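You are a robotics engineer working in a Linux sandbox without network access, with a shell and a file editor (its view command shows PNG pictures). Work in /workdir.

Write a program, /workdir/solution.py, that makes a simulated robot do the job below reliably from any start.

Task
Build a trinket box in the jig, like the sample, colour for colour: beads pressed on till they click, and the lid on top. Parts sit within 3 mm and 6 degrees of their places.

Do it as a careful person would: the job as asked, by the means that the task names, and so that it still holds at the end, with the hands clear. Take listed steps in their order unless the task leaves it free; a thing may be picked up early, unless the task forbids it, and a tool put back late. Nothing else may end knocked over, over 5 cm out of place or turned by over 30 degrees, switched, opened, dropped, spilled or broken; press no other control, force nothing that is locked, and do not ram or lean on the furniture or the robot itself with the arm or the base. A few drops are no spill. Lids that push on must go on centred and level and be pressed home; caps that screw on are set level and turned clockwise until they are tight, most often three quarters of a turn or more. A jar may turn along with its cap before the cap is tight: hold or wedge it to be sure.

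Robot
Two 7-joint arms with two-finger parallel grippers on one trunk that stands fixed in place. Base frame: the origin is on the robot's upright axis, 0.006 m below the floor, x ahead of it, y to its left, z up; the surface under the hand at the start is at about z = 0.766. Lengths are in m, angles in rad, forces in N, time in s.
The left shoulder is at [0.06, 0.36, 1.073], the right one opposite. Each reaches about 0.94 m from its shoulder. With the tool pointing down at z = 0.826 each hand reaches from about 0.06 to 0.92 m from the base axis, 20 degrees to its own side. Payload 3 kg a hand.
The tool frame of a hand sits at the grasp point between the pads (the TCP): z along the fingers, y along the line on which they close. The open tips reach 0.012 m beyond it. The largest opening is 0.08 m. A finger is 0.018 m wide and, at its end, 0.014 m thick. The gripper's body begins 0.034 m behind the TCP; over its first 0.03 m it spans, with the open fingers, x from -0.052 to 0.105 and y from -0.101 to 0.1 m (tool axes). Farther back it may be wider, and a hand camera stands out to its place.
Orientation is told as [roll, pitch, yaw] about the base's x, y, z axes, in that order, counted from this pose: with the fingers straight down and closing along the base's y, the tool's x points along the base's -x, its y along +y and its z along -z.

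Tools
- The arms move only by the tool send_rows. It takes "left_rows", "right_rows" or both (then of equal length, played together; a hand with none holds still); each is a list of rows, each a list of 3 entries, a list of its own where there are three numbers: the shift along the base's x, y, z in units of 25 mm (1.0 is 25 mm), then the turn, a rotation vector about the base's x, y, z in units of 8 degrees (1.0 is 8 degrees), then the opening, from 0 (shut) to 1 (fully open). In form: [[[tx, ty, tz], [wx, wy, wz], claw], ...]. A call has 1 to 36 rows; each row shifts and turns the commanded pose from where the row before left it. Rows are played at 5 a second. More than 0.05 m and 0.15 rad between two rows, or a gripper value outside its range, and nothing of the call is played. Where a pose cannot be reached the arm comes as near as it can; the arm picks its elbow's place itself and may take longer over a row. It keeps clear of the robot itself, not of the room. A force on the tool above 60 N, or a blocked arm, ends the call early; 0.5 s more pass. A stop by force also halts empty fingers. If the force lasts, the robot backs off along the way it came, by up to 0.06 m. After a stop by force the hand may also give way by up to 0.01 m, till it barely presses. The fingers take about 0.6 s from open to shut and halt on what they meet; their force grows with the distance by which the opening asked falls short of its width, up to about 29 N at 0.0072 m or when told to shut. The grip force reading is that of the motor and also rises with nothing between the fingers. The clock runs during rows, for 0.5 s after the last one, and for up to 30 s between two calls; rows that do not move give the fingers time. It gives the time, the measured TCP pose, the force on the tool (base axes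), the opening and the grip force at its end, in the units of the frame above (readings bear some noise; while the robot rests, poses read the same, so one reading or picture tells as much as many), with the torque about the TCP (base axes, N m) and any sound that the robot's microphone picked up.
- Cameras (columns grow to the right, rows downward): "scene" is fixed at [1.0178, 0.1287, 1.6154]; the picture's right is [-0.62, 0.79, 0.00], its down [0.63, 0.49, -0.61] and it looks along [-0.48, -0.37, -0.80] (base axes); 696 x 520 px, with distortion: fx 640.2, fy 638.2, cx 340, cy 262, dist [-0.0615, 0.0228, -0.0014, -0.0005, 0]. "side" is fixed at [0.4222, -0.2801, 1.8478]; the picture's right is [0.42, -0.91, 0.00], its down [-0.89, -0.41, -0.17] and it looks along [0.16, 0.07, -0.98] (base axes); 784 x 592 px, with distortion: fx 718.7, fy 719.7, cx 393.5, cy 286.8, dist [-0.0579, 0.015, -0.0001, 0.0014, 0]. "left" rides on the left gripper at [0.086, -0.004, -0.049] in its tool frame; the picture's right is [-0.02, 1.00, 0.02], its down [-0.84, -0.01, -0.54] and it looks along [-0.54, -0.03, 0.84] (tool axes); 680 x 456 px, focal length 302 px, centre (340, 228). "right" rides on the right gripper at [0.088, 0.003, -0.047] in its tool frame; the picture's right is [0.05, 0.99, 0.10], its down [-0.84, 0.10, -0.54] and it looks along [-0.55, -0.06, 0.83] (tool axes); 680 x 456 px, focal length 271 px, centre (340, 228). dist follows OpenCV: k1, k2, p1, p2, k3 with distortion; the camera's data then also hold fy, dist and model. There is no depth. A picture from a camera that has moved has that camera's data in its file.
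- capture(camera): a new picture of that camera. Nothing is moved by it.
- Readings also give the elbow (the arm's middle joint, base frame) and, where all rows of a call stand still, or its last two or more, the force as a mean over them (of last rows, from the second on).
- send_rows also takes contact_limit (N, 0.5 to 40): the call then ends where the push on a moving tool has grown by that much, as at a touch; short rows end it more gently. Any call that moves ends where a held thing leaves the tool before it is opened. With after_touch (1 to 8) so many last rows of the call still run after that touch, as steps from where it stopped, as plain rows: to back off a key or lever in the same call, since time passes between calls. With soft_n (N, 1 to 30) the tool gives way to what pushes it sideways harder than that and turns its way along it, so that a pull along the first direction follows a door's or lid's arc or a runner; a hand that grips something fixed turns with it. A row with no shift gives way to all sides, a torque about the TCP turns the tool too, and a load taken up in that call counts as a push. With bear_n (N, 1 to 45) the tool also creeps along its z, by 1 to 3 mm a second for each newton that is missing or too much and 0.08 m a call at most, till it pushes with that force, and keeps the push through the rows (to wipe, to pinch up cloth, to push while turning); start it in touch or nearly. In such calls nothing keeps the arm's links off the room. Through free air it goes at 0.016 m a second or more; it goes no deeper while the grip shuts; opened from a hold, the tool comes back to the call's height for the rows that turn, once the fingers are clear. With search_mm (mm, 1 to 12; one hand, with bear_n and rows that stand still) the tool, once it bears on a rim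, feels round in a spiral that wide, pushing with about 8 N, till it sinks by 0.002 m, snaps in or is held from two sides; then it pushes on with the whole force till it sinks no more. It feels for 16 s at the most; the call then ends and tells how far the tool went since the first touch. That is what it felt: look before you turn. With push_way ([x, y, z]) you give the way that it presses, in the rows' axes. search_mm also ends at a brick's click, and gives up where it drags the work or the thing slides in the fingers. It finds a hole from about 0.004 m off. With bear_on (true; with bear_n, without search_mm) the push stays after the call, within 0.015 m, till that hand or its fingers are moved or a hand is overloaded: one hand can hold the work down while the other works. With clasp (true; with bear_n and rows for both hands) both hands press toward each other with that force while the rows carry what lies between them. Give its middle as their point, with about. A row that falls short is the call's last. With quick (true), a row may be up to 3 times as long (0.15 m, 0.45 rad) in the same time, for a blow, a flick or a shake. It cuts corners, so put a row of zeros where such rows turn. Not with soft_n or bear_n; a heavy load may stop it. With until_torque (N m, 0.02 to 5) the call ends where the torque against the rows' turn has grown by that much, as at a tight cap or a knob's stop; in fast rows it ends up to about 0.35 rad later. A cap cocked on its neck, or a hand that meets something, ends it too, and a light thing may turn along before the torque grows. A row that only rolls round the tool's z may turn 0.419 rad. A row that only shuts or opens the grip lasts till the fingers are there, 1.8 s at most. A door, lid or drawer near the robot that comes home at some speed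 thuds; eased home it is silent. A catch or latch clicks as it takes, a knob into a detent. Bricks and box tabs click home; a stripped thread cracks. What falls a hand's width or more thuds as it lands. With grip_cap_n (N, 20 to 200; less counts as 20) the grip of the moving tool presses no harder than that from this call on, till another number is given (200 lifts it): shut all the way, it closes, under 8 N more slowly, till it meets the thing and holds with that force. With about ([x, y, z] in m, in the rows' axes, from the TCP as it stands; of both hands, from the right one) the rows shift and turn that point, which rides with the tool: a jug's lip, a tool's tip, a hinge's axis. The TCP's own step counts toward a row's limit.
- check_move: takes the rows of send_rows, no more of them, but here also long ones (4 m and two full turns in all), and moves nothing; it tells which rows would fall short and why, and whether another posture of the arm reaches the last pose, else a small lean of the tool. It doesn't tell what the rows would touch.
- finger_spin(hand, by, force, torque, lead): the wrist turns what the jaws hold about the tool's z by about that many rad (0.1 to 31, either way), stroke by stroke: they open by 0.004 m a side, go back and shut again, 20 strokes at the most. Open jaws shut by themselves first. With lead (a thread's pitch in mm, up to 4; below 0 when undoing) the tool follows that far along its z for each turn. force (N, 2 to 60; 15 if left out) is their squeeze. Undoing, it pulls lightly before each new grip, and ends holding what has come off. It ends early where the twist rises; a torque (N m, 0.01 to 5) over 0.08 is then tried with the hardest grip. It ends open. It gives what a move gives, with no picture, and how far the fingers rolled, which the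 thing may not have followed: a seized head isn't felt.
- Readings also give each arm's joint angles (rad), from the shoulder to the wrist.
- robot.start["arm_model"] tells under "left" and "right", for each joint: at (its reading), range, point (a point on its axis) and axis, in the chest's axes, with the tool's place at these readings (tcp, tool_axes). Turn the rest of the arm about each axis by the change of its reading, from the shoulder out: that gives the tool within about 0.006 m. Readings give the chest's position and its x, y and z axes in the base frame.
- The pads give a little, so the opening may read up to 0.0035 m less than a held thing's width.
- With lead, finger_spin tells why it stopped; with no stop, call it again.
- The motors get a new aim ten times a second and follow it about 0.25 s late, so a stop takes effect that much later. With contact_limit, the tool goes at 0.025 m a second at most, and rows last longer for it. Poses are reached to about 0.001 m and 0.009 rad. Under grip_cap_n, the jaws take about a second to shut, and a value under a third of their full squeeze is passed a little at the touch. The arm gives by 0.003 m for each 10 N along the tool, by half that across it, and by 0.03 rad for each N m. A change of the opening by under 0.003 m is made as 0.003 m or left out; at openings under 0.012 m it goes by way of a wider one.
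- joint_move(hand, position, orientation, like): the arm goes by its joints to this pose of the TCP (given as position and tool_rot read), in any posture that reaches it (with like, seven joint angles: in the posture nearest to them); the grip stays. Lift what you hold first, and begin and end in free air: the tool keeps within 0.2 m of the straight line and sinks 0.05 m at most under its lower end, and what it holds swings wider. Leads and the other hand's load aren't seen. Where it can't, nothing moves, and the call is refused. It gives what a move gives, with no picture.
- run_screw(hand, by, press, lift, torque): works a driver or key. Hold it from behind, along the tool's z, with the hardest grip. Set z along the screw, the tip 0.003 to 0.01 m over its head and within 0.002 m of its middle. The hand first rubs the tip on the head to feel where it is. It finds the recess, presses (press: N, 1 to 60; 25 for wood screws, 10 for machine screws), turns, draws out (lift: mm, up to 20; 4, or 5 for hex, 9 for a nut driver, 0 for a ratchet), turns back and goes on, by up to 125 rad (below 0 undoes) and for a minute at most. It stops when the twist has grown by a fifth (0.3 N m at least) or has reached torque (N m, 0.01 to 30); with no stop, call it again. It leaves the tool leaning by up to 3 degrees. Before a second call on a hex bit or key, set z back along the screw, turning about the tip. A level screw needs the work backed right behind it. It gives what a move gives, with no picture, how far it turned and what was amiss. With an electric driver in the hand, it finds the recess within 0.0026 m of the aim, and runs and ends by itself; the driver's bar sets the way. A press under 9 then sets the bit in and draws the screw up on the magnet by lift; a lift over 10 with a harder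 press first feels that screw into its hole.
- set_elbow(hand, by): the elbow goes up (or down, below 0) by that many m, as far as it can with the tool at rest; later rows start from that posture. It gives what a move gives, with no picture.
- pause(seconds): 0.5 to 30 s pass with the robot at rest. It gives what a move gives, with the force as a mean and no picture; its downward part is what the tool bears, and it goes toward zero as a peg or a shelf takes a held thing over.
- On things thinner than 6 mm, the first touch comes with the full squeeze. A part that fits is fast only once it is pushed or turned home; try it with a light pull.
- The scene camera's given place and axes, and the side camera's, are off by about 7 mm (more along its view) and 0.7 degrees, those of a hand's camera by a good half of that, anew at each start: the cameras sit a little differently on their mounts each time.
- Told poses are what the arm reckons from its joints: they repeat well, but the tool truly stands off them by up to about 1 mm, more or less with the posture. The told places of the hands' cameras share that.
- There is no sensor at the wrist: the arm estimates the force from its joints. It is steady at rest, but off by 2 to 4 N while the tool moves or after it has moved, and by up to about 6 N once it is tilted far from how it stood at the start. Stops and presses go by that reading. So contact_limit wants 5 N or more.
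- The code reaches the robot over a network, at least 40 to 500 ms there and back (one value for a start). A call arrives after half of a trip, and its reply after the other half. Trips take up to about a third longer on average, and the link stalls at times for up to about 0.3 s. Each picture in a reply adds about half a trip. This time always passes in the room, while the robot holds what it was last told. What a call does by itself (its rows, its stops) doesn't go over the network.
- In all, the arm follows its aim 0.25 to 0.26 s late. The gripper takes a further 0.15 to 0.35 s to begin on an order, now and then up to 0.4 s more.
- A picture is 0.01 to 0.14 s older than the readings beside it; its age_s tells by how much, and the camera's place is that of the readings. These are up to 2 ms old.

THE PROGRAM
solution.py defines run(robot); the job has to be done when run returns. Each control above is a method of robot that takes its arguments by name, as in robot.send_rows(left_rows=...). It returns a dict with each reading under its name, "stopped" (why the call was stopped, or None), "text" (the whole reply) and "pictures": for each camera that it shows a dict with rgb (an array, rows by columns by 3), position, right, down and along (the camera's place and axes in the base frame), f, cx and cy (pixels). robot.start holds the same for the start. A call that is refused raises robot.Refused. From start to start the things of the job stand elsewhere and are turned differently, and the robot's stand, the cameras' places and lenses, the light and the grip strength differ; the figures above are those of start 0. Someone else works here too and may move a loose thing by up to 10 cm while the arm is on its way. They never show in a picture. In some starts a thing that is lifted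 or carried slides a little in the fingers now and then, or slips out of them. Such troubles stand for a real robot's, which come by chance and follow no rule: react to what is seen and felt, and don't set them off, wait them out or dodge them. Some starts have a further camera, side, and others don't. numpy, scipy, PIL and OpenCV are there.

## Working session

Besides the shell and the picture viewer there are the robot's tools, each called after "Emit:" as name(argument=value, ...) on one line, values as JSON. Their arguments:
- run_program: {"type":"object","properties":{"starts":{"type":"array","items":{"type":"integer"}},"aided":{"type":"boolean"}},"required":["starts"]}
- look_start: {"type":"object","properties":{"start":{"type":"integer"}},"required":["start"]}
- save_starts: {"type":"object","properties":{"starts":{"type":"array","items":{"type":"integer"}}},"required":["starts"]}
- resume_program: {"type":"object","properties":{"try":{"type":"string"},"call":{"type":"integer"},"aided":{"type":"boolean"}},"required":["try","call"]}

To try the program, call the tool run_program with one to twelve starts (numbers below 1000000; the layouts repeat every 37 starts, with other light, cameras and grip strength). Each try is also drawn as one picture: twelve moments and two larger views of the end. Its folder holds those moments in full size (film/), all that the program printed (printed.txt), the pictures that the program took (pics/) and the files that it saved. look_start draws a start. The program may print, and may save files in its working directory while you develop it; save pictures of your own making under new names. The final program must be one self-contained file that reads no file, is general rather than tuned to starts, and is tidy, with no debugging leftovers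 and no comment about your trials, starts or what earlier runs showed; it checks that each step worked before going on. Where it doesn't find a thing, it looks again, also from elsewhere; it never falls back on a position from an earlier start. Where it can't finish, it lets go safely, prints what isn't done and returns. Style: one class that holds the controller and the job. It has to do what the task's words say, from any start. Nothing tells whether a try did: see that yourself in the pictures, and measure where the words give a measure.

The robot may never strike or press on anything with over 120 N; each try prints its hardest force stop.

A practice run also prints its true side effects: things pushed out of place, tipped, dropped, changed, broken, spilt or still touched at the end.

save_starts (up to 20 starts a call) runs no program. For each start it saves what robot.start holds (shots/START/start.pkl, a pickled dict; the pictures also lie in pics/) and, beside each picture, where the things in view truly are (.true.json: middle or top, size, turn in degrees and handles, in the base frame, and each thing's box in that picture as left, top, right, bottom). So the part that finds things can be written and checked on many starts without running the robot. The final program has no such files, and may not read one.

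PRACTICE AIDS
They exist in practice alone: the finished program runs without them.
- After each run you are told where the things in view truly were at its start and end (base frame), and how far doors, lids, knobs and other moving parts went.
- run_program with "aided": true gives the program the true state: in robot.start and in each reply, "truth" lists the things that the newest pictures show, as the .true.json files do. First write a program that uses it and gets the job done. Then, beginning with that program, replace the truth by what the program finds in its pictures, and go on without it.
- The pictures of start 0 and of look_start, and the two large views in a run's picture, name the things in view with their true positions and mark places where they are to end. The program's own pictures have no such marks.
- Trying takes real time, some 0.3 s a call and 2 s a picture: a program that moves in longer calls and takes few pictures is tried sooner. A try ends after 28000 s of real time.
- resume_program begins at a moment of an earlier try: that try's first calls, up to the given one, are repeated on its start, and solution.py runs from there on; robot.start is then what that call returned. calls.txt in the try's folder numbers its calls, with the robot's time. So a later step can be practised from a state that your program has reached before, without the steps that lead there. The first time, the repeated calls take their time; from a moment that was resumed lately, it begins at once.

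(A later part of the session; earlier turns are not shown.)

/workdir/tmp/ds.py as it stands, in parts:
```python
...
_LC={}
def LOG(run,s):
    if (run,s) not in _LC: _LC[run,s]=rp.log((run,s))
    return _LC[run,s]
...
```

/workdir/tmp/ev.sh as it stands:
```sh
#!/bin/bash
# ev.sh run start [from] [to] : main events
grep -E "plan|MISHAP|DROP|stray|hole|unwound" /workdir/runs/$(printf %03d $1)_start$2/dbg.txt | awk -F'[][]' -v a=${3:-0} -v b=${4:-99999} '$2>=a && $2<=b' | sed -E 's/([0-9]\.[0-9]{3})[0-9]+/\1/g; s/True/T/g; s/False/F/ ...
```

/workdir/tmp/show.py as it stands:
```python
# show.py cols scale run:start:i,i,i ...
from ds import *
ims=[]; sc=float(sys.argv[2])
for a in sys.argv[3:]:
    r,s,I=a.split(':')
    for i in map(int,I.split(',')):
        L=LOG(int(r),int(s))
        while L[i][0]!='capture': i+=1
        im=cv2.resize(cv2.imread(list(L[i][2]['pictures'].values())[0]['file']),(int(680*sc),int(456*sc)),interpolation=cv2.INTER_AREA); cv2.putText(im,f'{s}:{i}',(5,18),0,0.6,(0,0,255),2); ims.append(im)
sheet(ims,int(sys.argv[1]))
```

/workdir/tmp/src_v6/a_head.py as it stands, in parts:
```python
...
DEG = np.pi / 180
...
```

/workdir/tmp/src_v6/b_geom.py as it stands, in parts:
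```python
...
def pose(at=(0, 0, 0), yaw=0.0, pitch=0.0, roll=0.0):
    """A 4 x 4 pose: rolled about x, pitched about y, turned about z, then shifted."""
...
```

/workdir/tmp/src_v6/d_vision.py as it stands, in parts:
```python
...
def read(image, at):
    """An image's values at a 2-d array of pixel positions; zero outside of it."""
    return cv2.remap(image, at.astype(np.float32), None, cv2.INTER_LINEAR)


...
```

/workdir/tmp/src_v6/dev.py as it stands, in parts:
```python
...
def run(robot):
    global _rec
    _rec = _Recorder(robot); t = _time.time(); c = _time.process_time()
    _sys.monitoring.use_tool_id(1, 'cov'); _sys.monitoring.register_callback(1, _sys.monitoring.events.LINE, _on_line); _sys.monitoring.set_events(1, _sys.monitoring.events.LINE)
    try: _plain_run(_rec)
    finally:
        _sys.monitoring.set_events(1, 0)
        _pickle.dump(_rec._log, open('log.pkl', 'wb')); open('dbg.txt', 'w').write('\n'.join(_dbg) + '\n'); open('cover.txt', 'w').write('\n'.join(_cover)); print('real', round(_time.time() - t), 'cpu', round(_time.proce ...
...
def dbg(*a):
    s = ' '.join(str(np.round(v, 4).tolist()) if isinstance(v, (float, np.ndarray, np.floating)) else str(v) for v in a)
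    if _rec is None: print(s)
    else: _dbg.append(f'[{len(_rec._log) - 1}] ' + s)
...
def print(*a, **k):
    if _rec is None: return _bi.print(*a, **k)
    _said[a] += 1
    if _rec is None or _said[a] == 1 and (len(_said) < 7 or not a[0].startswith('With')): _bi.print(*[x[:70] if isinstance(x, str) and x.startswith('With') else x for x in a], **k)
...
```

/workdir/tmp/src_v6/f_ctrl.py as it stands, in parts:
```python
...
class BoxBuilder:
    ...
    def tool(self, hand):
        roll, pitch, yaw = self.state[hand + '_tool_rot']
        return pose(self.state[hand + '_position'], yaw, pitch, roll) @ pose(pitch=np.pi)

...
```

Emit:
run_program(starts=[55,56,57,58,59,60,61,74,75,76,77,78], aided=true)

```text
start 55: the program ran to its end; ended at 1223 s after 529 calls; force stops 0; side effects: none; picture: runs/021_start55/film.png
truly, at the start (base frame, m): purple drilled bar middle [0.518, -0.246, 0.756], turned 77.0 degrees; purple drilled bar middle [0.655, 0.09, 0.756], turned -179.0 degrees; plain drilled bar middle [0.706, 0.033, 0.756], turned -3.0 degrees; plain drilled bar middle [0.741, -0.226, 0.756], turned 10.0 degrees; green drilled bar middle [0.641, -0.362, 0.756], turned 8.0 degrees; green drilled bar middle [0.541, -0.02, 0.756], turned 172.0 degrees; pink drilled bar middle [0.683, -0.058, 0.756], turned -179.0 degrees; pink drilled bar middle [0.611, -0.459, 0.756], turned -62.0 degrees; knobbed stick lid middle [0.724, -0.51, 0.764], turned 3.0 degrees; corner bead middle [0.597, 0.045, 0.758], turned 34.0 degrees; corner bead middle [0.548, -0.074, 0.758], turned 51.0 degrees; corner bead middle [0.501, -0.09, 0.758], turned -81.0 degrees; corner bead middle [0.491, -0.187, 0.758], turned 75.0 degrees; dowelled stick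 floor middle [0.659, -0.149, 0.786], turned -91.0 degrees; sample trinket box middle [0.63, 0.192, 0.795], turned -81.0 degrees
truly, at the end (base frame, m): purple drilled bar middle [0.703, -0.15, 0.772], turned 90.0 degrees; purple drilled bar middle [0.614, -0.15, 0.772], turned -90.0 degrees; plain drilled bar middle [0.659, -0.106, 0.783], turned 180.0 degrees; plain drilled bar middle [0.659, -0.195, 0.783], turned 0.0 degrees; green drilled bar middle [0.614, -0.15, 0.794], turned 90.0 degrees; green drilled bar middle [0.703, -0.151, 0.794], turned -90.0 degrees; pink drilled bar middle [0.659, -0.106, 0.806], turned 180.0 degrees; pink drilled bar middle [0.658, -0.194, 0.806], turned 0.0 degrees; knobbed stick lid middle [0.658, -0.149, 0.82], turned 90.0 degrees; corner bead middle [0.703, -0.106, 0.82], turned -162.0 degrees; corner bead middle [0.703, -0.195, 0.82], turned -47.0 degrees; corner bead middle [0.615, -0.105, 0.82], turned -65.0 degrees; corner bead middle [0.614, -0.194, 0.82], turned 83.0 degrees; cotton rag middle [0.638, 0.438, 0.751], its own corners [[0.481, 0.559, 0.752], [0.512, 0.301, 0.753], [0.777, 0.326, 0.751], [0.746, 0.584, 0.753]], 100% lying open; sample trinket box middle [0.63, 0.192, 0.795], turned -81.0 degrees
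With the plain bar: the right arm was stopped: dropped.
With the bead: the left arm was stopped: dropped.
With the bead: the right arm was stopped: dropped.
All parts are in their places.
real 1398 cpu 133

start 56: the program ran to its end; ended at 1083 s after 491 calls; force stops 0; side effects: none; picture: runs/021_start56/film.png
truly, at the start (base frame, m): purple drilled bar middle [0.787, -0.444, 0.761], turned -14.0 degrees; purple drilled bar middle [0.646, -0.532, 0.761], turned 127.0 degrees; plain drilled bar middle [0.784, -0.572, 0.761], turned -72.0 degrees; plain drilled bar middle [0.8, -0.33, 0.761], turned 13.0 degrees; green drilled bar middle [0.766, -0.069, 0.761], turned 7.0 degrees; green drilled bar middle [0.829, -0.016, 0.761], turned 177.0 degrees; pink drilled bar middle [0.659, -0.257, 0.761], turned 53.0 degrees; pink drilled bar middle [0.801, 0.028, 0.761], turned 13.0 degrees; knobbed stick lid middle [0.632, -0.399, 0.77], turned -93.0 degrees; corner bead middle [0.659, 0.019, 0.763], turned -37.0 degrees; corner bead middle [0.681, -0.054, 0.763], turned -77.0 degrees; corner bead middle [0.694, -0.12, 0.763], turned 125.0 degrees; corner bead middle [0.726, 0.0, 0.763], turned 31.0 degrees; dowelled stick floor middle [0.789, -0.212, 0.792], turned -93.0 degrees
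truly, at the end (base frame, m): purple drilled bar middle [0.837, -0.216, 0.778], turned -95.0 degrees; purple drilled bar middle [0.743, -0.208, 0.778], turned 85.0 degrees; plain drilled bar middle [0.794, -0.165, 0.79], turned 175.0 degrees; plain drilled bar middle [0.786, -0.258, 0.79], turned -5.0 degrees; green drilled bar middle [0.837, -0.215, 0.802], turned 85.0 degrees; green drilled bar middle [0.743, -0.207, 0.802], turned 85.0 degrees; pink drilled bar middle [0.786, -0.258, 0.814], turned -5.0 degrees; pink drilled bar middle [0.794, -0.164, 0.814], turned -4.0 degrees; knobbed stick lid middle [0.79, -0.211, 0.829], turned -94.0 degrees; corner bead middle [0.746, -0.161, 0.829], turned 47.0 degrees; corner bead middle [0.845, -0.197, 0.816], turned -64.0 degrees; corner bead middle [0.84, -0.168, 0.829], turned -98.0 degrees; corner bead middle [0.833, -0.262, 0.829], turned -11.0 degrees
With the plain bar: the right arm was stopped: dropped.
With the pink bar: the left arm was stopped: dropped.
With the bead: the right arm was stopped: dropped.
With the bead: no bead can be taken.
With the lid: the right arm was stopped: dropped.
Not done: the box lacks bead.
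real 1272 cpu 144

start 57: the program ran to its end; ended at 1235 s after 559 calls; force stops 0; side effects: none; picture: runs/021_start57/film.png
truly, at the start (base frame, m): purple drilled bar middle [0.63, -0.09, 0.771], turned 32.0 degrees; purple drilled bar middle [0.812, -0.254, 0.771], turned 32.0 degrees; plain drilled bar middle [0.847, -0.441, 0.771], turned 38.0 degrees; plain drilled bar middle [0.799, -0.326, 0.771], turned 3.0 degrees; green drilled bar middle [0.662, 0.04, 0.771], turned 65.0 degrees; green drilled bar middle [0.768, 0.046, 0.771], turned -50.0 degrees; pink drilled bar middle [0.758, 0.172, 0.771], turned 10.0 degrees; pink drilled bar middle [0.824, -0.175, 0.771], turned 174.0 degrees; knobbed stick lid middle [0.62, -0.286, 0.779], turned -96.0 degrees; corner bead middle [0.62, 0.03, 0.773], turned -167.0 degrees; corner bead middle [0.594, 0.124, 0.773], turned -92.0 degrees; corner bead middle [0.676, -0.198, 0.773], turned -42.0 degrees; corner bead middle [0.737, 0.01, 0.773], turned -46.0 degrees; sample trinket box middle [0.728, 0.273, 0.81], turned -64.0 degrees; dowelled stick floor middle [0.766, -0.082, 0.8], turned -89.0 degrees; wood chip middle [0.969, -0.46, 0.843], turned -114.0 degrees
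truly, at the end (base frame, m): purple drilled bar middle [0.72, -0.082, 0.787], turned 91.0 degrees; purple drilled bar middle [0.809, -0.081, 0.787], turned -89.0 degrees; plain drilled bar middle [0.764, -0.037, 0.798], turned -179.0 degrees; plain drilled bar middle [0.765, -0.127, 0.798], turned 1.0 degrees; green drilled bar middle [0.809, -0.081, 0.81], turned -90.0 degrees; green drilled bar middle [0.72, -0.083, 0.81], turned 91.0 degrees; pink drilled bar middle [0.764, -0.037, 0.821], turned 1.0 degrees; pink drilled bar middle [0.765, -0.127, 0.821], turned -179.0 degrees; knobbed stick lid middle [0.765, -0.081, 0.836], turned -89.0 degrees; corner bead middle [0.72, -0.127, 0.835], turned -159.0 degrees; corner bead middle [0.72, -0.038, 0.835], turned -32.0 degrees; corner bead middle [0.81, -0.126, 0.835], turned 161.0 degrees; corner bead middle [0.809, -0.037, 0.835], turned 51.0 degrees
With the purple bar: the right arm was stopped: dropped.
With the plain bar: the right arm was stopped: dropped.
With the plain bar: the bar is not as it was.
With the plain bar: the right arm was stopped: stopped in row 28 (righ
With the pink bar: the right arm was stopped: dropped.
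With the bead: the right arm was stopped: dropped.
All parts are in their places.
real 1431 cpu 140

start 58: the program ran to its end; ended at 956 s after 450 calls; force stops 0; side effects: none; picture: runs/021_start58/film.png
truly, at the start (base frame, m): purple drilled bar middle [0.643, -0.091, 0.766], turned 7.0 degrees; purple drilled bar middle [0.743, -0.339, 0.766], turned 48.0 degrees; plain drilled bar middle [0.602, -0.369, 0.766], turned -1.0 degrees; plain drilled bar middle [0.521, 0.001, 0.766], turned 112.0 degrees; green drilled bar middle [0.56, -0.195, 0.766], turned -104.0 degrees; green drilled bar middle [0.731, -0.512, 0.766], turned 148.0 degrees; pink drilled bar middle [0.689, -0.03, 0.766], turned 3.0 degrees; pink drilled bar middle [0.626, -0.558, 0.766], turned 97.0 degrees; knobbed stick lid middle [0.553, -0.455, 0.774], turned 80.0 degrees; corner bead middle [0.561, -0.312, 0.768], turned 13.0 degrees; corner bead middle [0.525, -0.07, 0.768], turned -103.0 degrees; corner bead middle [0.515, -0.31, 0.768], turned -104.0 degrees; corner bead middle [0.509, -0.201, 0.768], turned -162.0 degrees; sample trinket box middle [0.648, 0.121, 0.804], turned -36.0 degrees; dowelled stick floor middle [0.664, -0.229, 0.795], turned -94.0 degrees; wood chip middle [0.84, -0.621, 0.838], turned -119.0 degrees
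truly, at the end (base frame, m): purple drilled bar middle [0.708, -0.232, 0.782], turned 86.0 degrees; purple drilled bar middle [0.619, -0.226, 0.782], turned 86.0 degrees; plain drilled bar middle [0.666, -0.185, 0.793], turned 176.0 degrees; plain drilled bar middle [0.66, -0.274, 0.793], turned -4.0 degrees; green drilled bar middle [0.619, -0.226, 0.804], turned -94.0 degrees; green drilled bar middle [0.708, -0.232, 0.804], turned -94.0 degrees; pink drilled bar middle [0.666, -0.185, 0.815], turned -4.0 degrees; pink drilled bar middle [0.66, -0.274, 0.815], turned 176.0 degrees; knobbed stick lid middle [0.664, -0.229, 0.83], turned -94.0 degrees; corner bead middle [0.705, -0.277, 0.83], turned 18.0 degrees; corner bead middle [0.711, -0.188, 0.83], turned -57.0 degrees; corner bead middle [0.616, -0.271, 0.83], turned -118.0 degrees; corner bead middle [0.622, -0.182, 0.83], turned -70.0 degrees; cotton rag middle [0.674, 0.359, 0.761], its own corners [[0.523, 0.488, 0.761], [0.541, 0.228, 0.762], [0.806, 0.24, 0.761], [0.789, 0.499, 0.762]], 100% lying open; dowelled stick floor middle [0.663, -0.229, 0.795], turned -94.0 degrees
With the purple bar: the right arm was stopped: dropped.
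With the plain bar: the right arm was stopped: dropped.
With the pink bar: the right arm was stopped: dropped.
With the bead: the left arm was stopped: dropped.
With the lid: the right arm was stopped: dropped.
All parts are in their places.
real 1171 cpu 108

start 59: the program ran to its end; ended at 1028 s after 480 calls; force stops 0; side effects: none; picture: runs/021_start59/film.png
truly, at the start (base frame, m): purple drilled bar middle [0.556, 0.005, 0.772], turned -106.0 degrees; purple drilled bar middle [0.648, -0.306, 0.772], turned -168.0 degrees; plain drilled bar middle [0.701, -0.064, 0.772], turned -160.0 degrees; plain drilled bar middle [0.648, -0.464, 0.772], turned -127.0 degrees; green drilled bar middle [0.66, 0.054, 0.772], turned -162.0 degrees; green drilled bar middle [0.66, -0.261, 0.772], turned -161.0 degrees; pink drilled bar middle [0.701, -0.351, 0.772], turned 159.0 degrees; pink drilled bar middle [0.65, 0.097, 0.772], turned -179.0 degrees; knobbed stick lid middle [0.776, -0.479, 0.781], turned 36.0 degrees; corner bead middle [0.588, -0.061, 0.774], turned -126.0 degrees; corner bead middle [0.555, -0.095, 0.774], turned -106.0 degrees; corner bead middle [0.701, 0.006, 0.774], turned 12.0 degrees; corner bead middle [0.571, -0.355, 0.774], turned -163.0 degrees; sample trinket box middle [0.692, 0.184, 0.812], turned -95.0 degrees; dowelled stick floor middle [0.719, -0.165, 0.803], turned -91.0 degrees; turf offcut middle [0.951, 0.138, 0.77], turned -91.0 degrees
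truly, at the end (base frame, m): purple drilled bar middle [0.672, -0.165, 0.789], turned -90.0 degrees; purple drilled bar middle [0.764, -0.165, 0.789], turned -90.0 degrees; plain drilled bar middle [0.718, -0.119, 0.801], turned 0.0 degrees; plain drilled bar middle [0.717, -0.211, 0.801], turned 180.0 degrees; green drilled bar middle [0.671, -0.165, 0.812], turned 90.0 degrees; green drilled bar middle [0.764, -0.165, 0.812], turned 90.0 degrees; pink drilled bar middle [0.717, -0.211, 0.824], turned 0.0 degrees; pink drilled bar middle [0.718, -0.118, 0.824], turned 0.0 degrees; knobbed stick lid middle [0.718, -0.163, 0.839], turned 90.0 degrees; corner bead middle [0.764, -0.212, 0.839], turned 145.0 degrees; corner bead middle [0.672, -0.119, 0.839], turned 137.0 degrees; corner bead middle [0.764, -0.119, 0.839], turned -1.0 degrees; corner bead middle [0.671, -0.211, 0.839], turned -132.0 degrees; cotton rag middle [0.699, 0.423, 0.767], its own corners [[0.542, 0.544, 0.768], [0.573, 0.285, 0.768], [0.837, 0.31, 0.767], [0.807, 0.568, 0.768]], 100% lying open
With the plain bar: the right arm was stopped: dropped.
With the pink bar: the right arm was stopped: dropped.
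With the bead: the right arm was stopped: dropped.
With the bead: the left arm was stopped: dropped.
All parts are in their places.
real 1259 cpu 112

start 60: the program ran to its end; ended at 1218 s after 553 calls; force stops 0; side effects: none; picture: runs/021_start60/film.png
truly, at the start (base frame, m): purple drilled bar middle [0.629, 0.044, 0.765], turned -173.0 degrees; purple drilled bar middle [0.677, -0.475, 0.765], turned -8.0 degrees; plain drilled bar middle [0.672, -0.415, 0.765], turned -178.0 degrees; plain drilled bar middle [0.76, -0.045, 0.765], turned 174.0 degrees; green drilled bar middle [0.692, 0.001, 0.765], turned -178.0 degrees; green drilled bar middle [0.746, -0.284, 0.765], turned -6.0 degrees; pink drilled bar middle [0.591, -0.143, 0.765], turned -26.0 degrees; pink drilled bar middle [0.715, -0.373, 0.765], turned 15.0 degrees; knobbed stick lid middle [0.608, -0.313, 0.774], turned -95.0 degrees; corner bead middle [0.58, -0.056, 0.768], turned -87.0 degrees; corner bead middle [0.558, 0.008, 0.768], turned 1.0 degrees; corner bead middle [0.532, -0.272, 0.768], turned 79.0 degrees; corner bead middle [0.565, -0.192, 0.768], turned -160.0 degrees; sample trinket box middle [0.671, 0.152, 0.804], turned -87.0 degrees; dowelled stick floor middle [0.714, -0.186, 0.795], turned -86.0 degrees; cotton rag middle [0.652, 0.399, 0.761], its own corners [[0.486, 0.508, 0.761], [0.536, 0.253, 0.762], [0.798, 0.297, 0.76], [0.749, 0.552, 0.762]], 100% lying open
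truly, at the end (base frame, m): purple drilled bar middle [0.67, -0.189, 0.782], turned 93.0 degrees; purple drilled bar middle [0.759, -0.184, 0.782], turned -87.0 degrees; plain drilled bar middle [0.717, -0.231, 0.793], turned 3.0 degrees; plain drilled bar middle [0.712, -0.142, 0.793], turned -177.0 degrees; green drilled bar middle [0.67, -0.189, 0.804], turned -87.0 degrees; green drilled bar middle [0.759, -0.185, 0.804], turned -87.0 degrees; pink drilled bar middle [0.712, -0.142, 0.815], turned 3.0 degrees; pink drilled bar middle [0.716, -0.231, 0.815], turned 3.0 degrees; knobbed stick lid middle [0.714, -0.187, 0.83], turned 93.0 degrees; corner bead middle [0.756, -0.14, 0.83], turned 94.0 degrees; corner bead middle [0.672, -0.234, 0.83], turned -139.0 degrees; corner bead middle [0.667, -0.144, 0.83], turned -132.0 degrees; corner bead middle [0.761, -0.229, 0.83], turned 125.0 degrees; cotton rag middle [0.652, 0.399, 0.761], its own corners [[0.486, 0.508, 0.761], [0.536, 0.253, 0.762], [0.798, 0.297, 0.76], [0.749, 0.552, 0.762]], 100% lying open
With the purple bar: the right arm was stopped: dropped.
With the plain bar: the left arm was stopped: dropped.
With the green bar: the right arm was stopped: dropped.
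With the pink bar: the right arm was stopped: dropped.
With the pink bar: the bar is not as it was.
With the bead: the right arm was stopped: dropped.
All parts are in their places.
real 1389 cpu 136

start 61: the program ran to its end; ended at 1002 s after 494 calls; force stops 0; side effects: none; picture: runs/021_start61/film.png
truly, at the start (base frame, m): purple drilled bar middle [0.637, -0.435, 0.766], turned 153.0 degrees; purple drilled bar middle [0.675, -0.31, 0.766], turned -116.0 degrees; plain drilled bar middle [0.784, -0.521, 0.766], turned 14.0 degrees; plain drilled bar middle [0.64, -0.096, 0.766], turned -92.0 degrees; green drilled bar middle [0.818, -0.123, 0.766], turned -169.0 degrees; green drilled bar middle [0.72, -0.045, 0.766], turned -172.0 degrees; pink drilled bar middle [0.786, -0.392, 0.766], turned 157.0 degrees; pink drilled bar middle [0.78, -0.174, 0.766], turned -12.0 degrees; knobbed stick lid middle [0.648, -0.552, 0.775], turned -169.0 degrees; corner bead middle [0.682, -0.214, 0.769], turned 125.0 degrees; corner bead middle [0.639, -0.183, 0.769], turned 124.0 degrees; corner bead middle [0.685, -0.132, 0.769], turned -44.0 degrees; corner bead middle [0.727, -0.097, 0.769], turned -65.0 degrees; sample trinket box middle [0.798, 0.089, 0.805], turned -99.0 degrees
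truly, at the end (base frame, m): purple drilled bar middle [0.828, -0.269, 0.783], turned 85.0 degrees; purple drilled bar middle [0.739, -0.26, 0.783], turned 84.0 degrees; plain drilled bar middle [0.779, -0.308, 0.794], turned -6.0 degrees; plain drilled bar middle [0.788, -0.22, 0.794], turned 175.0 degrees; green drilled bar middle [0.74, -0.26, 0.805], turned -95.0 degrees; green drilled bar middle [0.828, -0.269, 0.805], turned -95.0 degrees; pink drilled bar middle [0.779, -0.309, 0.816], turned 175.0 degrees; pink drilled bar middle [0.788, -0.22, 0.816], turned 174.0 degrees; knobbed stick lid middle [0.784, -0.263, 0.831], turned -96.0 degrees; corner bead middle [0.832, -0.224, 0.831], turned 155.0 degrees; corner bead middle [0.824, -0.313, 0.831], turned 134.0 degrees; corner bead middle [0.744, -0.216, 0.831], turned 14.0 degrees; corner bead middle [0.735, -0.304, 0.831], turned 108.0 degrees
With the purple bar: the bar is not as it was.
With the purple bar: the right arm was stopped: dropped.
With the plain bar: the right arm was stopped: dropped.
With the pink bar: the right arm was stopped: dropped.
With the pink bar: the right arm was stopped: stopped in row 11 (right
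With the bead: the right arm was stopped: dropped.
All parts are in their places.
real 1248 cpu 117

start 74: the program ran to its end; ended at 1481 s after 668 calls; force stops 0; side effects: none; picture: runs/021_start74/film.png
truly, at the start (base frame, m): purple drilled bar middle [0.688, -0.041, 0.772], turned -12.0 degrees; purple drilled bar middle [0.5, -0.196, 0.772], turned 96.0 degrees; plain drilled bar middle [0.7, -0.137, 0.772], turned -170.0 degrees; plain drilled bar middle [0.656, 0.011, 0.772], turned -6.0 degrees; green drilled bar middle [0.629, -0.076, 0.772], turned 3.0 degrees; green drilled bar middle [0.648, -0.588, 0.772], turned 141.0 degrees; pink drilled bar middle [0.651, -0.354, 0.772], turned 155.0 degrees; pink drilled bar middle [0.665, -0.435, 0.772], turned -55.0 degrees; knobbed stick lid middle [0.511, -0.418, 0.781], turned -124.0 degrees; corner bead middle [0.54, -0.233, 0.774], turned 179.0 degrees; corner bead middle [0.547, -0.026, 0.774], turned 99.0 degrees; corner bead middle [0.52, -0.291, 0.774], turned -55.0 degrees; corner bead middle [0.535, -0.141, 0.774], turned -99.0 degrees; sample trinket box middle [0.637, 0.111, 0.814], turned -89.0 degrees; dowelled stick floor middle [0.642, -0.235, 0.804], turned -95.0 degrees; pen stand with a star middle [0.81, -0.265, 0.807], turned -97.0 degrees
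truly, at the end (base frame, m): purple drilled bar middle [0.689, -0.238, 0.79], turned 86.0 degrees; purple drilled bar middle [0.594, -0.231, 0.79], turned 86.0 degrees; plain drilled bar middle [0.638, -0.282, 0.802], turned 176.0 degrees; plain drilled bar middle [0.645, -0.186, 0.802], turned 176.0 degrees; green drilled bar middle [0.69, -0.238, 0.813], turned 86.0 degrees; green drilled bar middle [0.594, -0.231, 0.813], turned 86.0 degrees; pink drilled bar middle [0.646, -0.186, 0.825], turned 176.0 degrees; pink drilled bar middle [0.638, -0.282, 0.825], turned 176.0 degrees; knobbed stick lid middle [0.643, -0.235, 0.841], turned -94.0 degrees; corner bead middle [0.59, -0.279, 0.841], turned 110.0 degrees; corner bead middle [0.693, -0.19, 0.841], turned -86.0 degrees; corner bead middle [0.686, -0.286, 0.841], turned 16.0 degrees; corner bead middle [0.598, -0.183, 0.841], turned 110.0 degrees; cotton rag middle [0.671, 0.352, 0.767], its own corners [[0.525, 0.486, 0.767], [0.535, 0.226, 0.768], [0.8, 0.229, 0.766], [0.791, 0.488, 0.768]], 100% lying open; dowelled stick floor middle [0.642, -0.235, 0.804], turned -94.0 degrees
With the purple bar: the right arm was stopped: dropped.
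With the pink bar: the right arm was stopped: dropped.
With the bead: the right arm was stopped: stopped in row 17 (right han
With the bead: the right arm was stopped: stopped in row 22 (right han
With the bead: the left arm was stopped: dropped.
With the lid: the right arm was stopped: dropped.
All parts are in their places.
real 1704 cpu 165

start 75: the program ran to its end; ended at 1209 s after 496 calls; force stops 0; side effects: none; picture: runs/021_start75/film.png
truly, at the start (base frame, m): purple drilled bar middle [0.748, -0.034, 0.756], turned -12.0 degrees; purple drilled bar middle [0.737, -0.511, 0.756], turned -59.0 degrees; plain drilled bar middle [0.563, -0.375, 0.756], turned -170.0 degrees; plain drilled bar middle [0.601, -0.014, 0.756], turned 14.0 degrees; green drilled bar middle [0.748, -0.093, 0.756], turned -15.0 degrees; green drilled bar middle [0.576, -0.171, 0.756], turned 79.0 degrees; pink drilled bar middle [0.628, 0.024, 0.756], turned 14.0 degrees; pink drilled bar middle [0.639, -0.325, 0.756], turned 176.0 degrees; knobbed stick lid middle [0.606, -0.499, 0.764], turned -142.0 degrees; corner bead middle [0.664, -0.101, 0.758], turned 85.0 degrees; corner bead middle [0.661, -0.28, 0.758], turned -165.0 degrees; corner bead middle [0.545, -0.25, 0.758], turned -132.0 degrees; corner bead middle [0.549, -0.138, 0.758], turned -171.0 degrees; sample trinket box middle [0.707, 0.149, 0.795], turned -99.0 degrees; dowelled stick floor middle [0.708, -0.196, 0.786], turned -96.0 degrees; cotton rag middle [0.745, 0.391, 0.751], its own corners [[0.601, 0.527, 0.752], [0.607, 0.267, 0.752], [0.872, 0.266, 0.751], [0.867, 0.525, 0.752]], 100% lying open
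truly, at the end (base frame, m): purple drilled bar middle [0.754, -0.2, 0.773], turned 84.0 degrees; purple drilled bar middle [0.664, -0.191, 0.773], turned -96.0 degrees; plain drilled bar middle [0.704, -0.241, 0.784], turned 174.0 degrees; plain drilled bar middle [0.713, -0.151, 0.784], turned -6.0 degrees; green drilled bar middle [0.754, -0.2, 0.795], turned -96.0 degrees; green drilled bar middle [0.664, -0.191, 0.795], turned 84.0 degrees; pink drilled bar middle [0.704, -0.241, 0.807], turned -6.0 degrees; pink drilled bar middle [0.713, -0.151, 0.807], turned -6.0 degrees; knobbed stick lid middle [0.709, -0.194, 0.822], turned -96.0 degrees; corner bead middle [0.749, -0.245, 0.821], turned -5.0 degrees; corner bead middle [0.758, -0.155, 0.821], turned -74.0 degrees; corner bead middle [0.659, -0.236, 0.821], turned -137.0 degrees; corner bead middle [0.668, -0.146, 0.821], turned -12.0 degrees
With the purple bar: the right arm was stopped: dropped.
With the plain bar: the right arm was stopped: dropped.
With the plain bar: the bar is not as it was.
With the lid: the right arm was stopped: dropped.
All parts are in their places.
real 1426 cpu 121

start 76: the program ran to its end; ended at 1076 s after 506 calls; force stops 0; side effects: none; picture: runs/021_start76/film.png
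truly, at the start (base frame, m): purple drilled bar middle [0.751, -0.23, 0.77], turned 19.0 degrees; purple drilled bar middle [0.767, -0.011, 0.77], turned 133.0 degrees; plain drilled bar middle [0.82, -0.342, 0.77], turned -118.0 degrees; plain drilled bar middle [0.794, -0.527, 0.77], turned -71.0 degrees; green drilled bar middle [0.617, -0.067, 0.77], turned 57.0 degrees; green drilled bar middle [0.678, -0.072, 0.77], turned 85.0 degrees; pink drilled bar middle [0.708, 0.043, 0.77], turned 25.0 degrees; pink drilled bar middle [0.7, -0.469, 0.77], turned 3.0 degrees; knobbed stick lid middle [0.647, -0.35, 0.779], turned -104.0 degrees; corner bead middle [0.598, 0.086, 0.772], turned -90.0 degrees; corner bead middle [0.617, 0.05, 0.772], turned 16.0 degrees; corner bead middle [0.737, -0.35, 0.772], turned 55.0 degrees; corner bead middle [0.676, -0.222, 0.772], turned 60.0 degrees
truly, at the end (base frame, m): purple drilled bar middle [0.728, -0.135, 0.787], turned -87.0 degrees; purple drilled bar middle [0.817, -0.13, 0.787], turned -87.0 degrees; plain drilled bar middle [0.775, -0.177, 0.798], turned -177.0 degrees; plain drilled bar middle [0.77, -0.088, 0.798], turned -177.0 degrees; green drilled bar middle [0.729, -0.135, 0.809], turned -87.0 degrees; green drilled bar middle [0.817, -0.13, 0.809], turned -87.0 degrees; pink drilled bar middle [0.776, -0.177, 0.82], turned 3.0 degrees; pink drilled bar middle [0.77, -0.088, 0.82], turned 4.0 degrees; knobbed stick lid middle [0.773, -0.132, 0.835], turned -87.0 degrees; corner bead middle [0.731, -0.18, 0.835], turned -93.0 degrees; corner bead middle [0.726, -0.091, 0.835], turned 71.0 degrees; corner bead middle [0.82, -0.175, 0.835], turned 94.0 degrees; corner bead middle [0.815, -0.085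, 0.835], turned -159.0 degrees; cotton rag middle [0.712, 0.451, 0.765], its own corners [[0.547, 0.561, 0.766], [0.596, 0.305, 0.767], [0.858, 0.349, 0.765], [0.809, 0.604, 0.767]], 100% lying open
With the purple bar: the bar is not as it was.
With the plain bar: the right arm was stopped: dropped.
With the green bar: the right arm was stopped: dropped.
With the pink bar: the right arm was stopped: dropped.
With the bead: the right arm was stopped: dropped.
All parts are in their places.
real 1311 cpu 125

start 77: the program ran to its end; ended at 1084 s after 527 calls; force stops 0; side effects: none; picture: runs/021_start77/film.png
truly, at the start (base frame, m): purple drilled bar middle [0.857, -0.041, 0.762], turned -25.0 degrees; purple drilled bar middle [0.607, -0.395, 0.762], turned 72.0 degrees; plain drilled bar middle [0.682, -0.153, 0.762], turned 31.0 degrees; plain drilled bar middle [0.664, -0.265, 0.762], turned -157.0 degrees; green drilled bar middle [0.76, -0.491, 0.762], turned -146.0 degrees; green drilled bar middle [0.774, -0.319, 0.762], turned 171.0 degrees; pink drilled bar middle [0.708, -0.045, 0.762], turned -121.0 degrees; pink drilled bar middle [0.782, -0.366, 0.762], turned -1.0 degrees; knobbed stick lid middle [0.675, -0.434, 0.771], turned -119.0 degrees; corner bead middle [0.739, 0.052, 0.764], turned 179.0 degrees; corner bead middle [0.762, -0.036, 0.764], turned 39.0 degrees; corner bead middle [0.651, -0.027, 0.764], turned -53.0 degrees; corner bead middle [0.705, 0.044, 0.764], turned -9.0 degrees; dowelled stick floor middle [0.8, -0.189, 0.793], turned -96.0 degrees; sample trinket box middle [0.801, 0.158, 0.802], turned -132.0 degrees
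truly, at the end (base frame, m): purple drilled bar middle [0.754, -0.183, 0.779], turned 83.0 degrees; purple drilled bar middle [0.846, -0.194, 0.779], turned -97.0 degrees; plain drilled bar middle [0.806, -0.142, 0.791], turned -7.0 degrees; plain drilled bar middle [0.794, -0.234, 0.791], turned -7.0 degrees; green drilled bar middle [0.754, -0.182, 0.802], turned -97.0 degrees; green drilled bar middle [0.846, -0.194, 0.802], turned 83.0 degrees; pink drilled bar middle [0.806, -0.142, 0.814], turned 173.0 degrees; pink drilled bar middle [0.794, -0.234, 0.814], turned -7.0 degrees; knobbed stick lid middle [0.8, -0.188, 0.829], turned 83.0 degrees; corner bead middle [0.749, -0.228, 0.829], turned 121.0 degrees; corner bead middle [0.76, -0.136, 0.829], turned 107.0 degrees; corner bead middle [0.852, -0.148, 0.829], turned -166.0 degrees; corner bead middle [0.841, -0.24, 0.829], turned -30.0 degrees
With the purple bar: the right arm was stopped: dropped.
With the plain bar: the right arm was stopped: dropped.
With the bead: the right arm was stopped: dropped.
With the lid: the right arm was stopped: dropped.
All parts are in their places.
real 1361 cpu 116

start 78: the program ran to its end; ended at 1296 s after 510 calls; force stops 0; side effects: none; picture: runs/021_start78/film.png
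truly, at the start (base frame, m): purple drilled bar middle [0.887, -0.316, 0.764], turned -102.0 degrees; purple drilled bar middle [0.846, -0.389, 0.764], turned -84.0 degrees; plain drilled bar middle [0.781, 0.031, 0.764], turned 65.0 degrees; plain drilled bar middle [0.829, 0.094, 0.764], turned -19.0 degrees; green drilled bar middle [0.665, -0.013, 0.764], turned -157.0 degrees; green drilled bar middle [0.75, 0.138, 0.764], turned 4.0 degrees; pink drilled bar middle [0.82, -0.219, 0.764], turned -173.0 degrees; pink drilled bar middle [0.746, -0.458, 0.764], turned 134.0 degrees; knobbed stick lid middle [0.706, -0.256, 0.772], turned -94.0 degrees; corner bead middle [0.712, 0.098, 0.766], turned -170.0 degrees; corner bead middle [0.656, -0.075, 0.766], turned 103.0 degrees; corner bead middle [0.711, -0.166, 0.766], turned -26.0 degrees; corner bead middle [0.619, 0.119, 0.766], turned -51.0 degrees; sample trinket box middle [0.751, 0.242, 0.803], turned -83.0 degrees; dowelled stick floor middle [0.805, -0.094, 0.794], turned -86.0 degrees; cotton rag middle [0.735, 0.489, 0.759], its own corners [[0.568, 0.597, 0.76], [0.621, 0.342, 0.761], [0.882, 0.39, 0.759], [0.83, 0.644, 0.761]], 100% lying open
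truly, at the end (base frame, m): purple drilled bar middle [0.761, -0.099, 0.781], turned -84.0 degrees; purple drilled bar middle [0.85, -0.09, 0.781], turned 96.0 degrees; plain drilled bar middle [0.81, -0.139, 0.792], turned 6.0 degrees; plain drilled bar middle [0.801, -0.05, 0.792], turned 6.0 degrees; green drilled bar middle [0.85, -0.09, 0.803], turned 96.0 degrees; green drilled bar middle [0.761, -0.099, 0.803], turned 96.0 degrees; pink drilled bar middle [0.81, -0.139, 0.814], turned 6.0 degrees; pink drilled bar middle [0.801, -0.05, 0.814], turned -174.0 degrees; knobbed stick lid middle [0.807, -0.094, 0.829], turned -84.0 degrees; corner bead middle [0.766, -0.143, 0.829], turned 1.0 degrees; corner bead middle [0.845, -0.046, 0.829], turned -26.0 degrees; corner bead middle [0.854, -0.134, 0.829], turned 103.0 degrees; corner bead middle [0.757, -0.055, 0.829], turned 134.0 degrees
With the purple bar: the right arm was stopped: dropped.
With the green bar: the right arm was stopped: dropped.
With the pink bar: the right arm was stopped: dropped.
With the bead: the right arm was stopped: dropped.
With the lid: the right arm was stopped: dropped.
All parts are in their places.
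real 1477 cpu 133
```

```bash
cd /workdir/tmp; cat > endchk.py <<'E'
# endchk.py run.. : lid offset from the mean of bars/beads by truth; clicks
from ds import *
from ds import _LC
import glob
for r in map(int,sys.argv[1:]):
  for d in sorted(glob.glob(f'/workdir/runs/{r:03d}_start*')):
    s=int(d.split('start')[1]); _LC.clear(); L=LOG(r,s); T=[c[2]['truth'] for c in L if c[2].get('truth')][-1]
    B=np.array([t['centre'] for t in T if 'drilled' in t['name']]); lid=[t for t in T if 'knobbed' in t['name']]
    if not lid or np.ptp(B[:,0])>0.12: continue
    c=B.mean(0); off=(np.array(lid[0]['centre'])-c)[:2]*1000
    D=open(d+'/dbg.txt').read().split('\n'); pl=[l for l in D if 'lid fit' in l][-1]; i=int([l for l in D if 'lowered' in l][-1][1:].split(']')[0]); h=pl.split()[5]
    print(r,s,off.round(1),'snaps',sum('snap' in str(c[2].get('heard')) for c in L),h[0],pl[pl.index('('):pl.index(')')+1],'yaw',round(L[i][2][h+'_tool_rot'][2]/DEG),[l for l in D if 'seated' in l][-1].split('seated')[1])
E
python3 endchk.py 19 20 21; ./ev.sh 21 56 | tail -14
```

```text
[313] DROP 9 bead [55.0,18.0,113.0]
[335] hole 0.076 0.935 [-0.801,-0.582,0.139]
[335] plan 9 bead fit right (0,2,0,0) 0.0 [0.726,-0.000] T F F
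[374] unwound None [-0.084,-0.66,-0.101,2.806,-0.075,0.998,-0.12]
[376] hole 0.025 0.957 [0.984,0.103,-0.139]
[376] plan 10 bead fit right (0,2,0,0) 0.0 [0.659,0.018] T F F
[386] DROP 10 bead [-66.0,79.0,104.0]
[406] hole -0.0 0.865 [0.990,0.0,0.139]
[406] plan 10 bead fit right (8,2,0,0) 0.8 [0.730,-0.132] T F F
[434] MISHAP no bead can be taken
[437] MISHAP no bead can be taken
[439] plan 11 lid fit right (10,14,0,30) 0.0 [0.631,-0.399] T F F
[449] DROP 11 lid [-56.0,-76.0,119.0]
[469] plan 11 lid fit right (10,14,0,90) 0.0 [0.744,-0.302] T F FTraceback (most recent call last):
  File "/workdir/tmp/endchk.py", line 11, in <module>
    D=open(d+'/dbg.txt').read().split('\n'); pl=[l for l in D if 'lid fit' in l][-1]; i=int([l for l in D if 'lowered' in l][-1][1:].split(']')[0]); h=pl.split()[5]
                                                ~~~~~~~~~~~~~~~~~~~~~~~~~~~~~~~~^^^^
IndexError: list index out of range
```

```bash
cd /workdir/tmp; sed -i "s/if not lid or np.ptp(B\[:,0\])>0.12: continue/if not lid or len(B)<8 or np.ptp(B[:,:2],axis=0).max()>0.12: continue/" endchk.py; python3 endchk.py 19 20 21; python3 - <<'E'
from ds import *
L=LOG(21,56); print([i for i in range(313,336) if 'snap' in L[i][2]])
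for i in (334,433,436):
  for j in range(i,i-9,-1):
    if 'snap' in L[j][2]: print(j,[(p['kind'],p['pose'][:3,3].round(3).tolist(),p['upright'],p['astray']) for p in L[j][2]['snap']['loose']]); break
E
```

```text
19 38 [-0.1  1. ] snaps 4 r (10, 14, 0, 0) yaw 85  0.94 [1.1, 0.3, -0.3] 0.3
19 39 [0.1 0.6] snaps 4 r (10, 14, 0, 0) yaw 93  0.95 [0.7, -0.4, -0.4] -0.1
19 40 [0.6 0.6] snaps 4 r (10, 14, 0, 0) yaw 83  0.91 [0.4, -0.5, -0.5] -0.0
19 41 [-0.1  0.9] snaps 4 r (10, 14, 0, 30) yaw 125  0.95 [1.1, -0.3, -0.4] -0.1
19 44 [-0.7  1.7] snaps 4 r (10, 14, 0, 60) yaw 153  0.92 [1.5, -0.1, -0.3] 0.1
19 45 [0.5 1. ] snaps 4 r (10, 14, 0, 30) yaw 119  0.93 [0.4, -1.0, 0.0] -0.0
20 37 [0.7 0.3] snaps 4 r (10, 14, 0, 90) yaw -5  0.89 [0.2, -0.5, -0.4] 0.2
20 42 [0.2 1. ] snaps 4 r (10, 14, 0, 0) yaw 104  0.92 [0.8, -1.1, -0.4] -0.2
20 43 [0.5 0.6] snaps 4 r (10, 14, 0, 0) yaw 88  0.88 [0.7, -0.3, -0.4] 0.0
20 46 [0. 1.] snaps 4 r (10, 14, 0, 0) yaw 89  0.93 [1.1, -0.2, -0.5] 0.4
20 47 [0.5 0.3] snaps 4 r (10, 14, 0, 30) yaw 125  0.94 [0.5, -0.6, -0.2] -0.1
20 48 [ 0.4 -0.1] snaps 4 r (10, 14, 0, 90) yaw 178  0.89 [-0.4, -0.5, -0.2] -0.1
20 49 [ 0.6 -0.7] snaps 4 r (10, 14, 0, 30) yaw 114  0.94 [-0.4, -0.8, -0.3] 0.0
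20 50 [-0.  1.] snaps 4 r (10, 14, 0, 30) yaw 116  0.86 [0.4, 0.2, -0.2] -0.2
20 51 [1.3 1.4] snaps 4 r (10, 14, 0, 0) yaw 83  0.86 [1.2, -1.0, -0.3] 0.0
20 52 [0.5 0.9] snaps 4 r (10, 14, 0, 0) yaw 97  0.94 [1.2, -0.9, -0.2] 0.1
20 53 [0.6 0.3] snaps 4 r (10, 14, 0, 0) yaw 83  0.96 [0.1, -0.3, -0.3] 0.1
20 54 [-0.9 -0.8] snaps 4 r (25, 14, 0, 90) yaw -175  0.9 [0.0, 0.8, -0.3] 0.3
21 55 [-0.6  1.3] snaps 4 r (10, 14, 0, 0) yaw 90  0.93 [0.9, -0.2, -0.4] 0.3
21 56 [0.  0.4] snaps 3 r (10, 14, 0, 90) yaw 176  0.9 [0.9, -0.6, -0.1] 0.0
21 57 [0.5 0.9] snaps 4 r (10, 14, 0, 0) yaw 1  0.92 [0.9, -0.4, -0.3] 0.1
21 58 [0.7 0.3] snaps 4 r (10, 14, 0, 30) yaw 116  0.93 [0.7, -0.9, -0.4] 0.0
21 59 [0.4 1.9] snaps 4 r (10, 14, 0, 0) yaw 90  0.91 [1.8, -0.2, -0.5] 0.2
21 60 [-0.4 -0.4] snaps 4 r (10, 14, 0, 30) yaw 123  0.96 [0.4, -0.2, -0.3] -0.0
21 61 [0.4 1.4] snaps 4 r (10, 14, 0, 0) yaw 85  0.93 [0.7, -0.9, -0.3] -0.1
21 74 [ 1.3 -0.8] snaps 4 r (10, 14, 0, 0) yaw 90  0.88 [-0.2, -0.8, -0.4] -0.1
21 75 [0.2 1.8] snaps 4 r (10, 14, 0, 0) yaw 84  0.94 [1.6, 0.1, -0.3] 0.2
21 76 [0.2 0.5] snaps 4 r (10, 14, 0, 0) yaw 93  0.93 [0.6, -0.5, -0.3] 0.0
21 77 [0.  0.1] snaps 4 r (10, 14, 0, 30) yaw 113  0.9 [0.3, 0.2, -0.2] 0.1
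21 78 [1.5 0.5] snaps 4 r (10, 14, 0, 30) yaw 5  0.86 [0.7, -0.2, 0.1] -0.2
[317, 319, 321, 323, 325, 327, 329, 331, 333, 335]
333 [('bead', [0.726, -0.0, 0.755], True, False), ('bead', [0.659, 0.019, 0.755], True, False), ('bead', [0.881, -0.184, 0.755], False, False), ('lid', [0.632, -0.4, 0.755], True, False)]
425 [('bead', [0.895, -0.249, 0.755], False, False), ('lid', [0.632, -0.4, 0.755], True, False)]
```

```bash
cd /workdir/tmp; cat > t46.py <<'E'
from ds import *
from ds import _LC
import glob
R=[]
for r in (19,20,21):
  for d in sorted(glob.glob(f'/workdir/runs/{r:03d}_start*')):
    s=int(d.split('start')[1]); _LC.clear(); L=LOG(r,s); D=open(d+'/dbg.txt').read().split('\n')
    if not any('lid fit' in l for l in D): continue
    ix=lambda w:int([l for l in D if w in l][-1][1:].split(']')[0]); row=[]
    yaw=L[ix('lowered')][2]['right_tool_rot'][2]; Rz=pose(yaw=yaw)[:2,:2]
    for i in (ix('hover'),ix('entered'),ix('lowered'),ix('lowered')+1,ix('seated')):
        T=L[i][2]['truth']; B=np.array([t['centre'] for t in T if 'drilled' in t['name']]); lid=[t for t in T if 'knobbed' in t['name']]
        row.append((np.array(lid[0]['centre'])-B.mean(0))[:2]*1000@Rz if len(B)==8 else [np.nan]*2)
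    row.append((np.array(L[ix('lowered')][2]['right_position'])-L[ix('entered')-1][2]['right_position'])[:2]*1000@Rz)
    R.append(row)
print(np.nanmean(R,0).round(2).tolist(),np.nanstd(R,0).round(2).tolist(),np.isnan(R).sum(0)[:,0])
E
python3 t46.py
```

```text
[[-8.31, -11.87], [-8.13, -11.85], [-8.18, -12.12], [-8.23, -12.06], [0.65, -0.25], [0.01, -0.33]] [[33.28, 44.48], [33.26, 44.47], [33.26, 44.4], [33.32, 44.42], [0.69, 0.53], [0.4, 0.32]] [0 0 0 0 0 0]
```

```bash
cd /workdir/tmp; python3 show.py 3 0.62 21:56:317,319,321,323,425,433 2>&1 | tail -2
```

```text
(no output)
```

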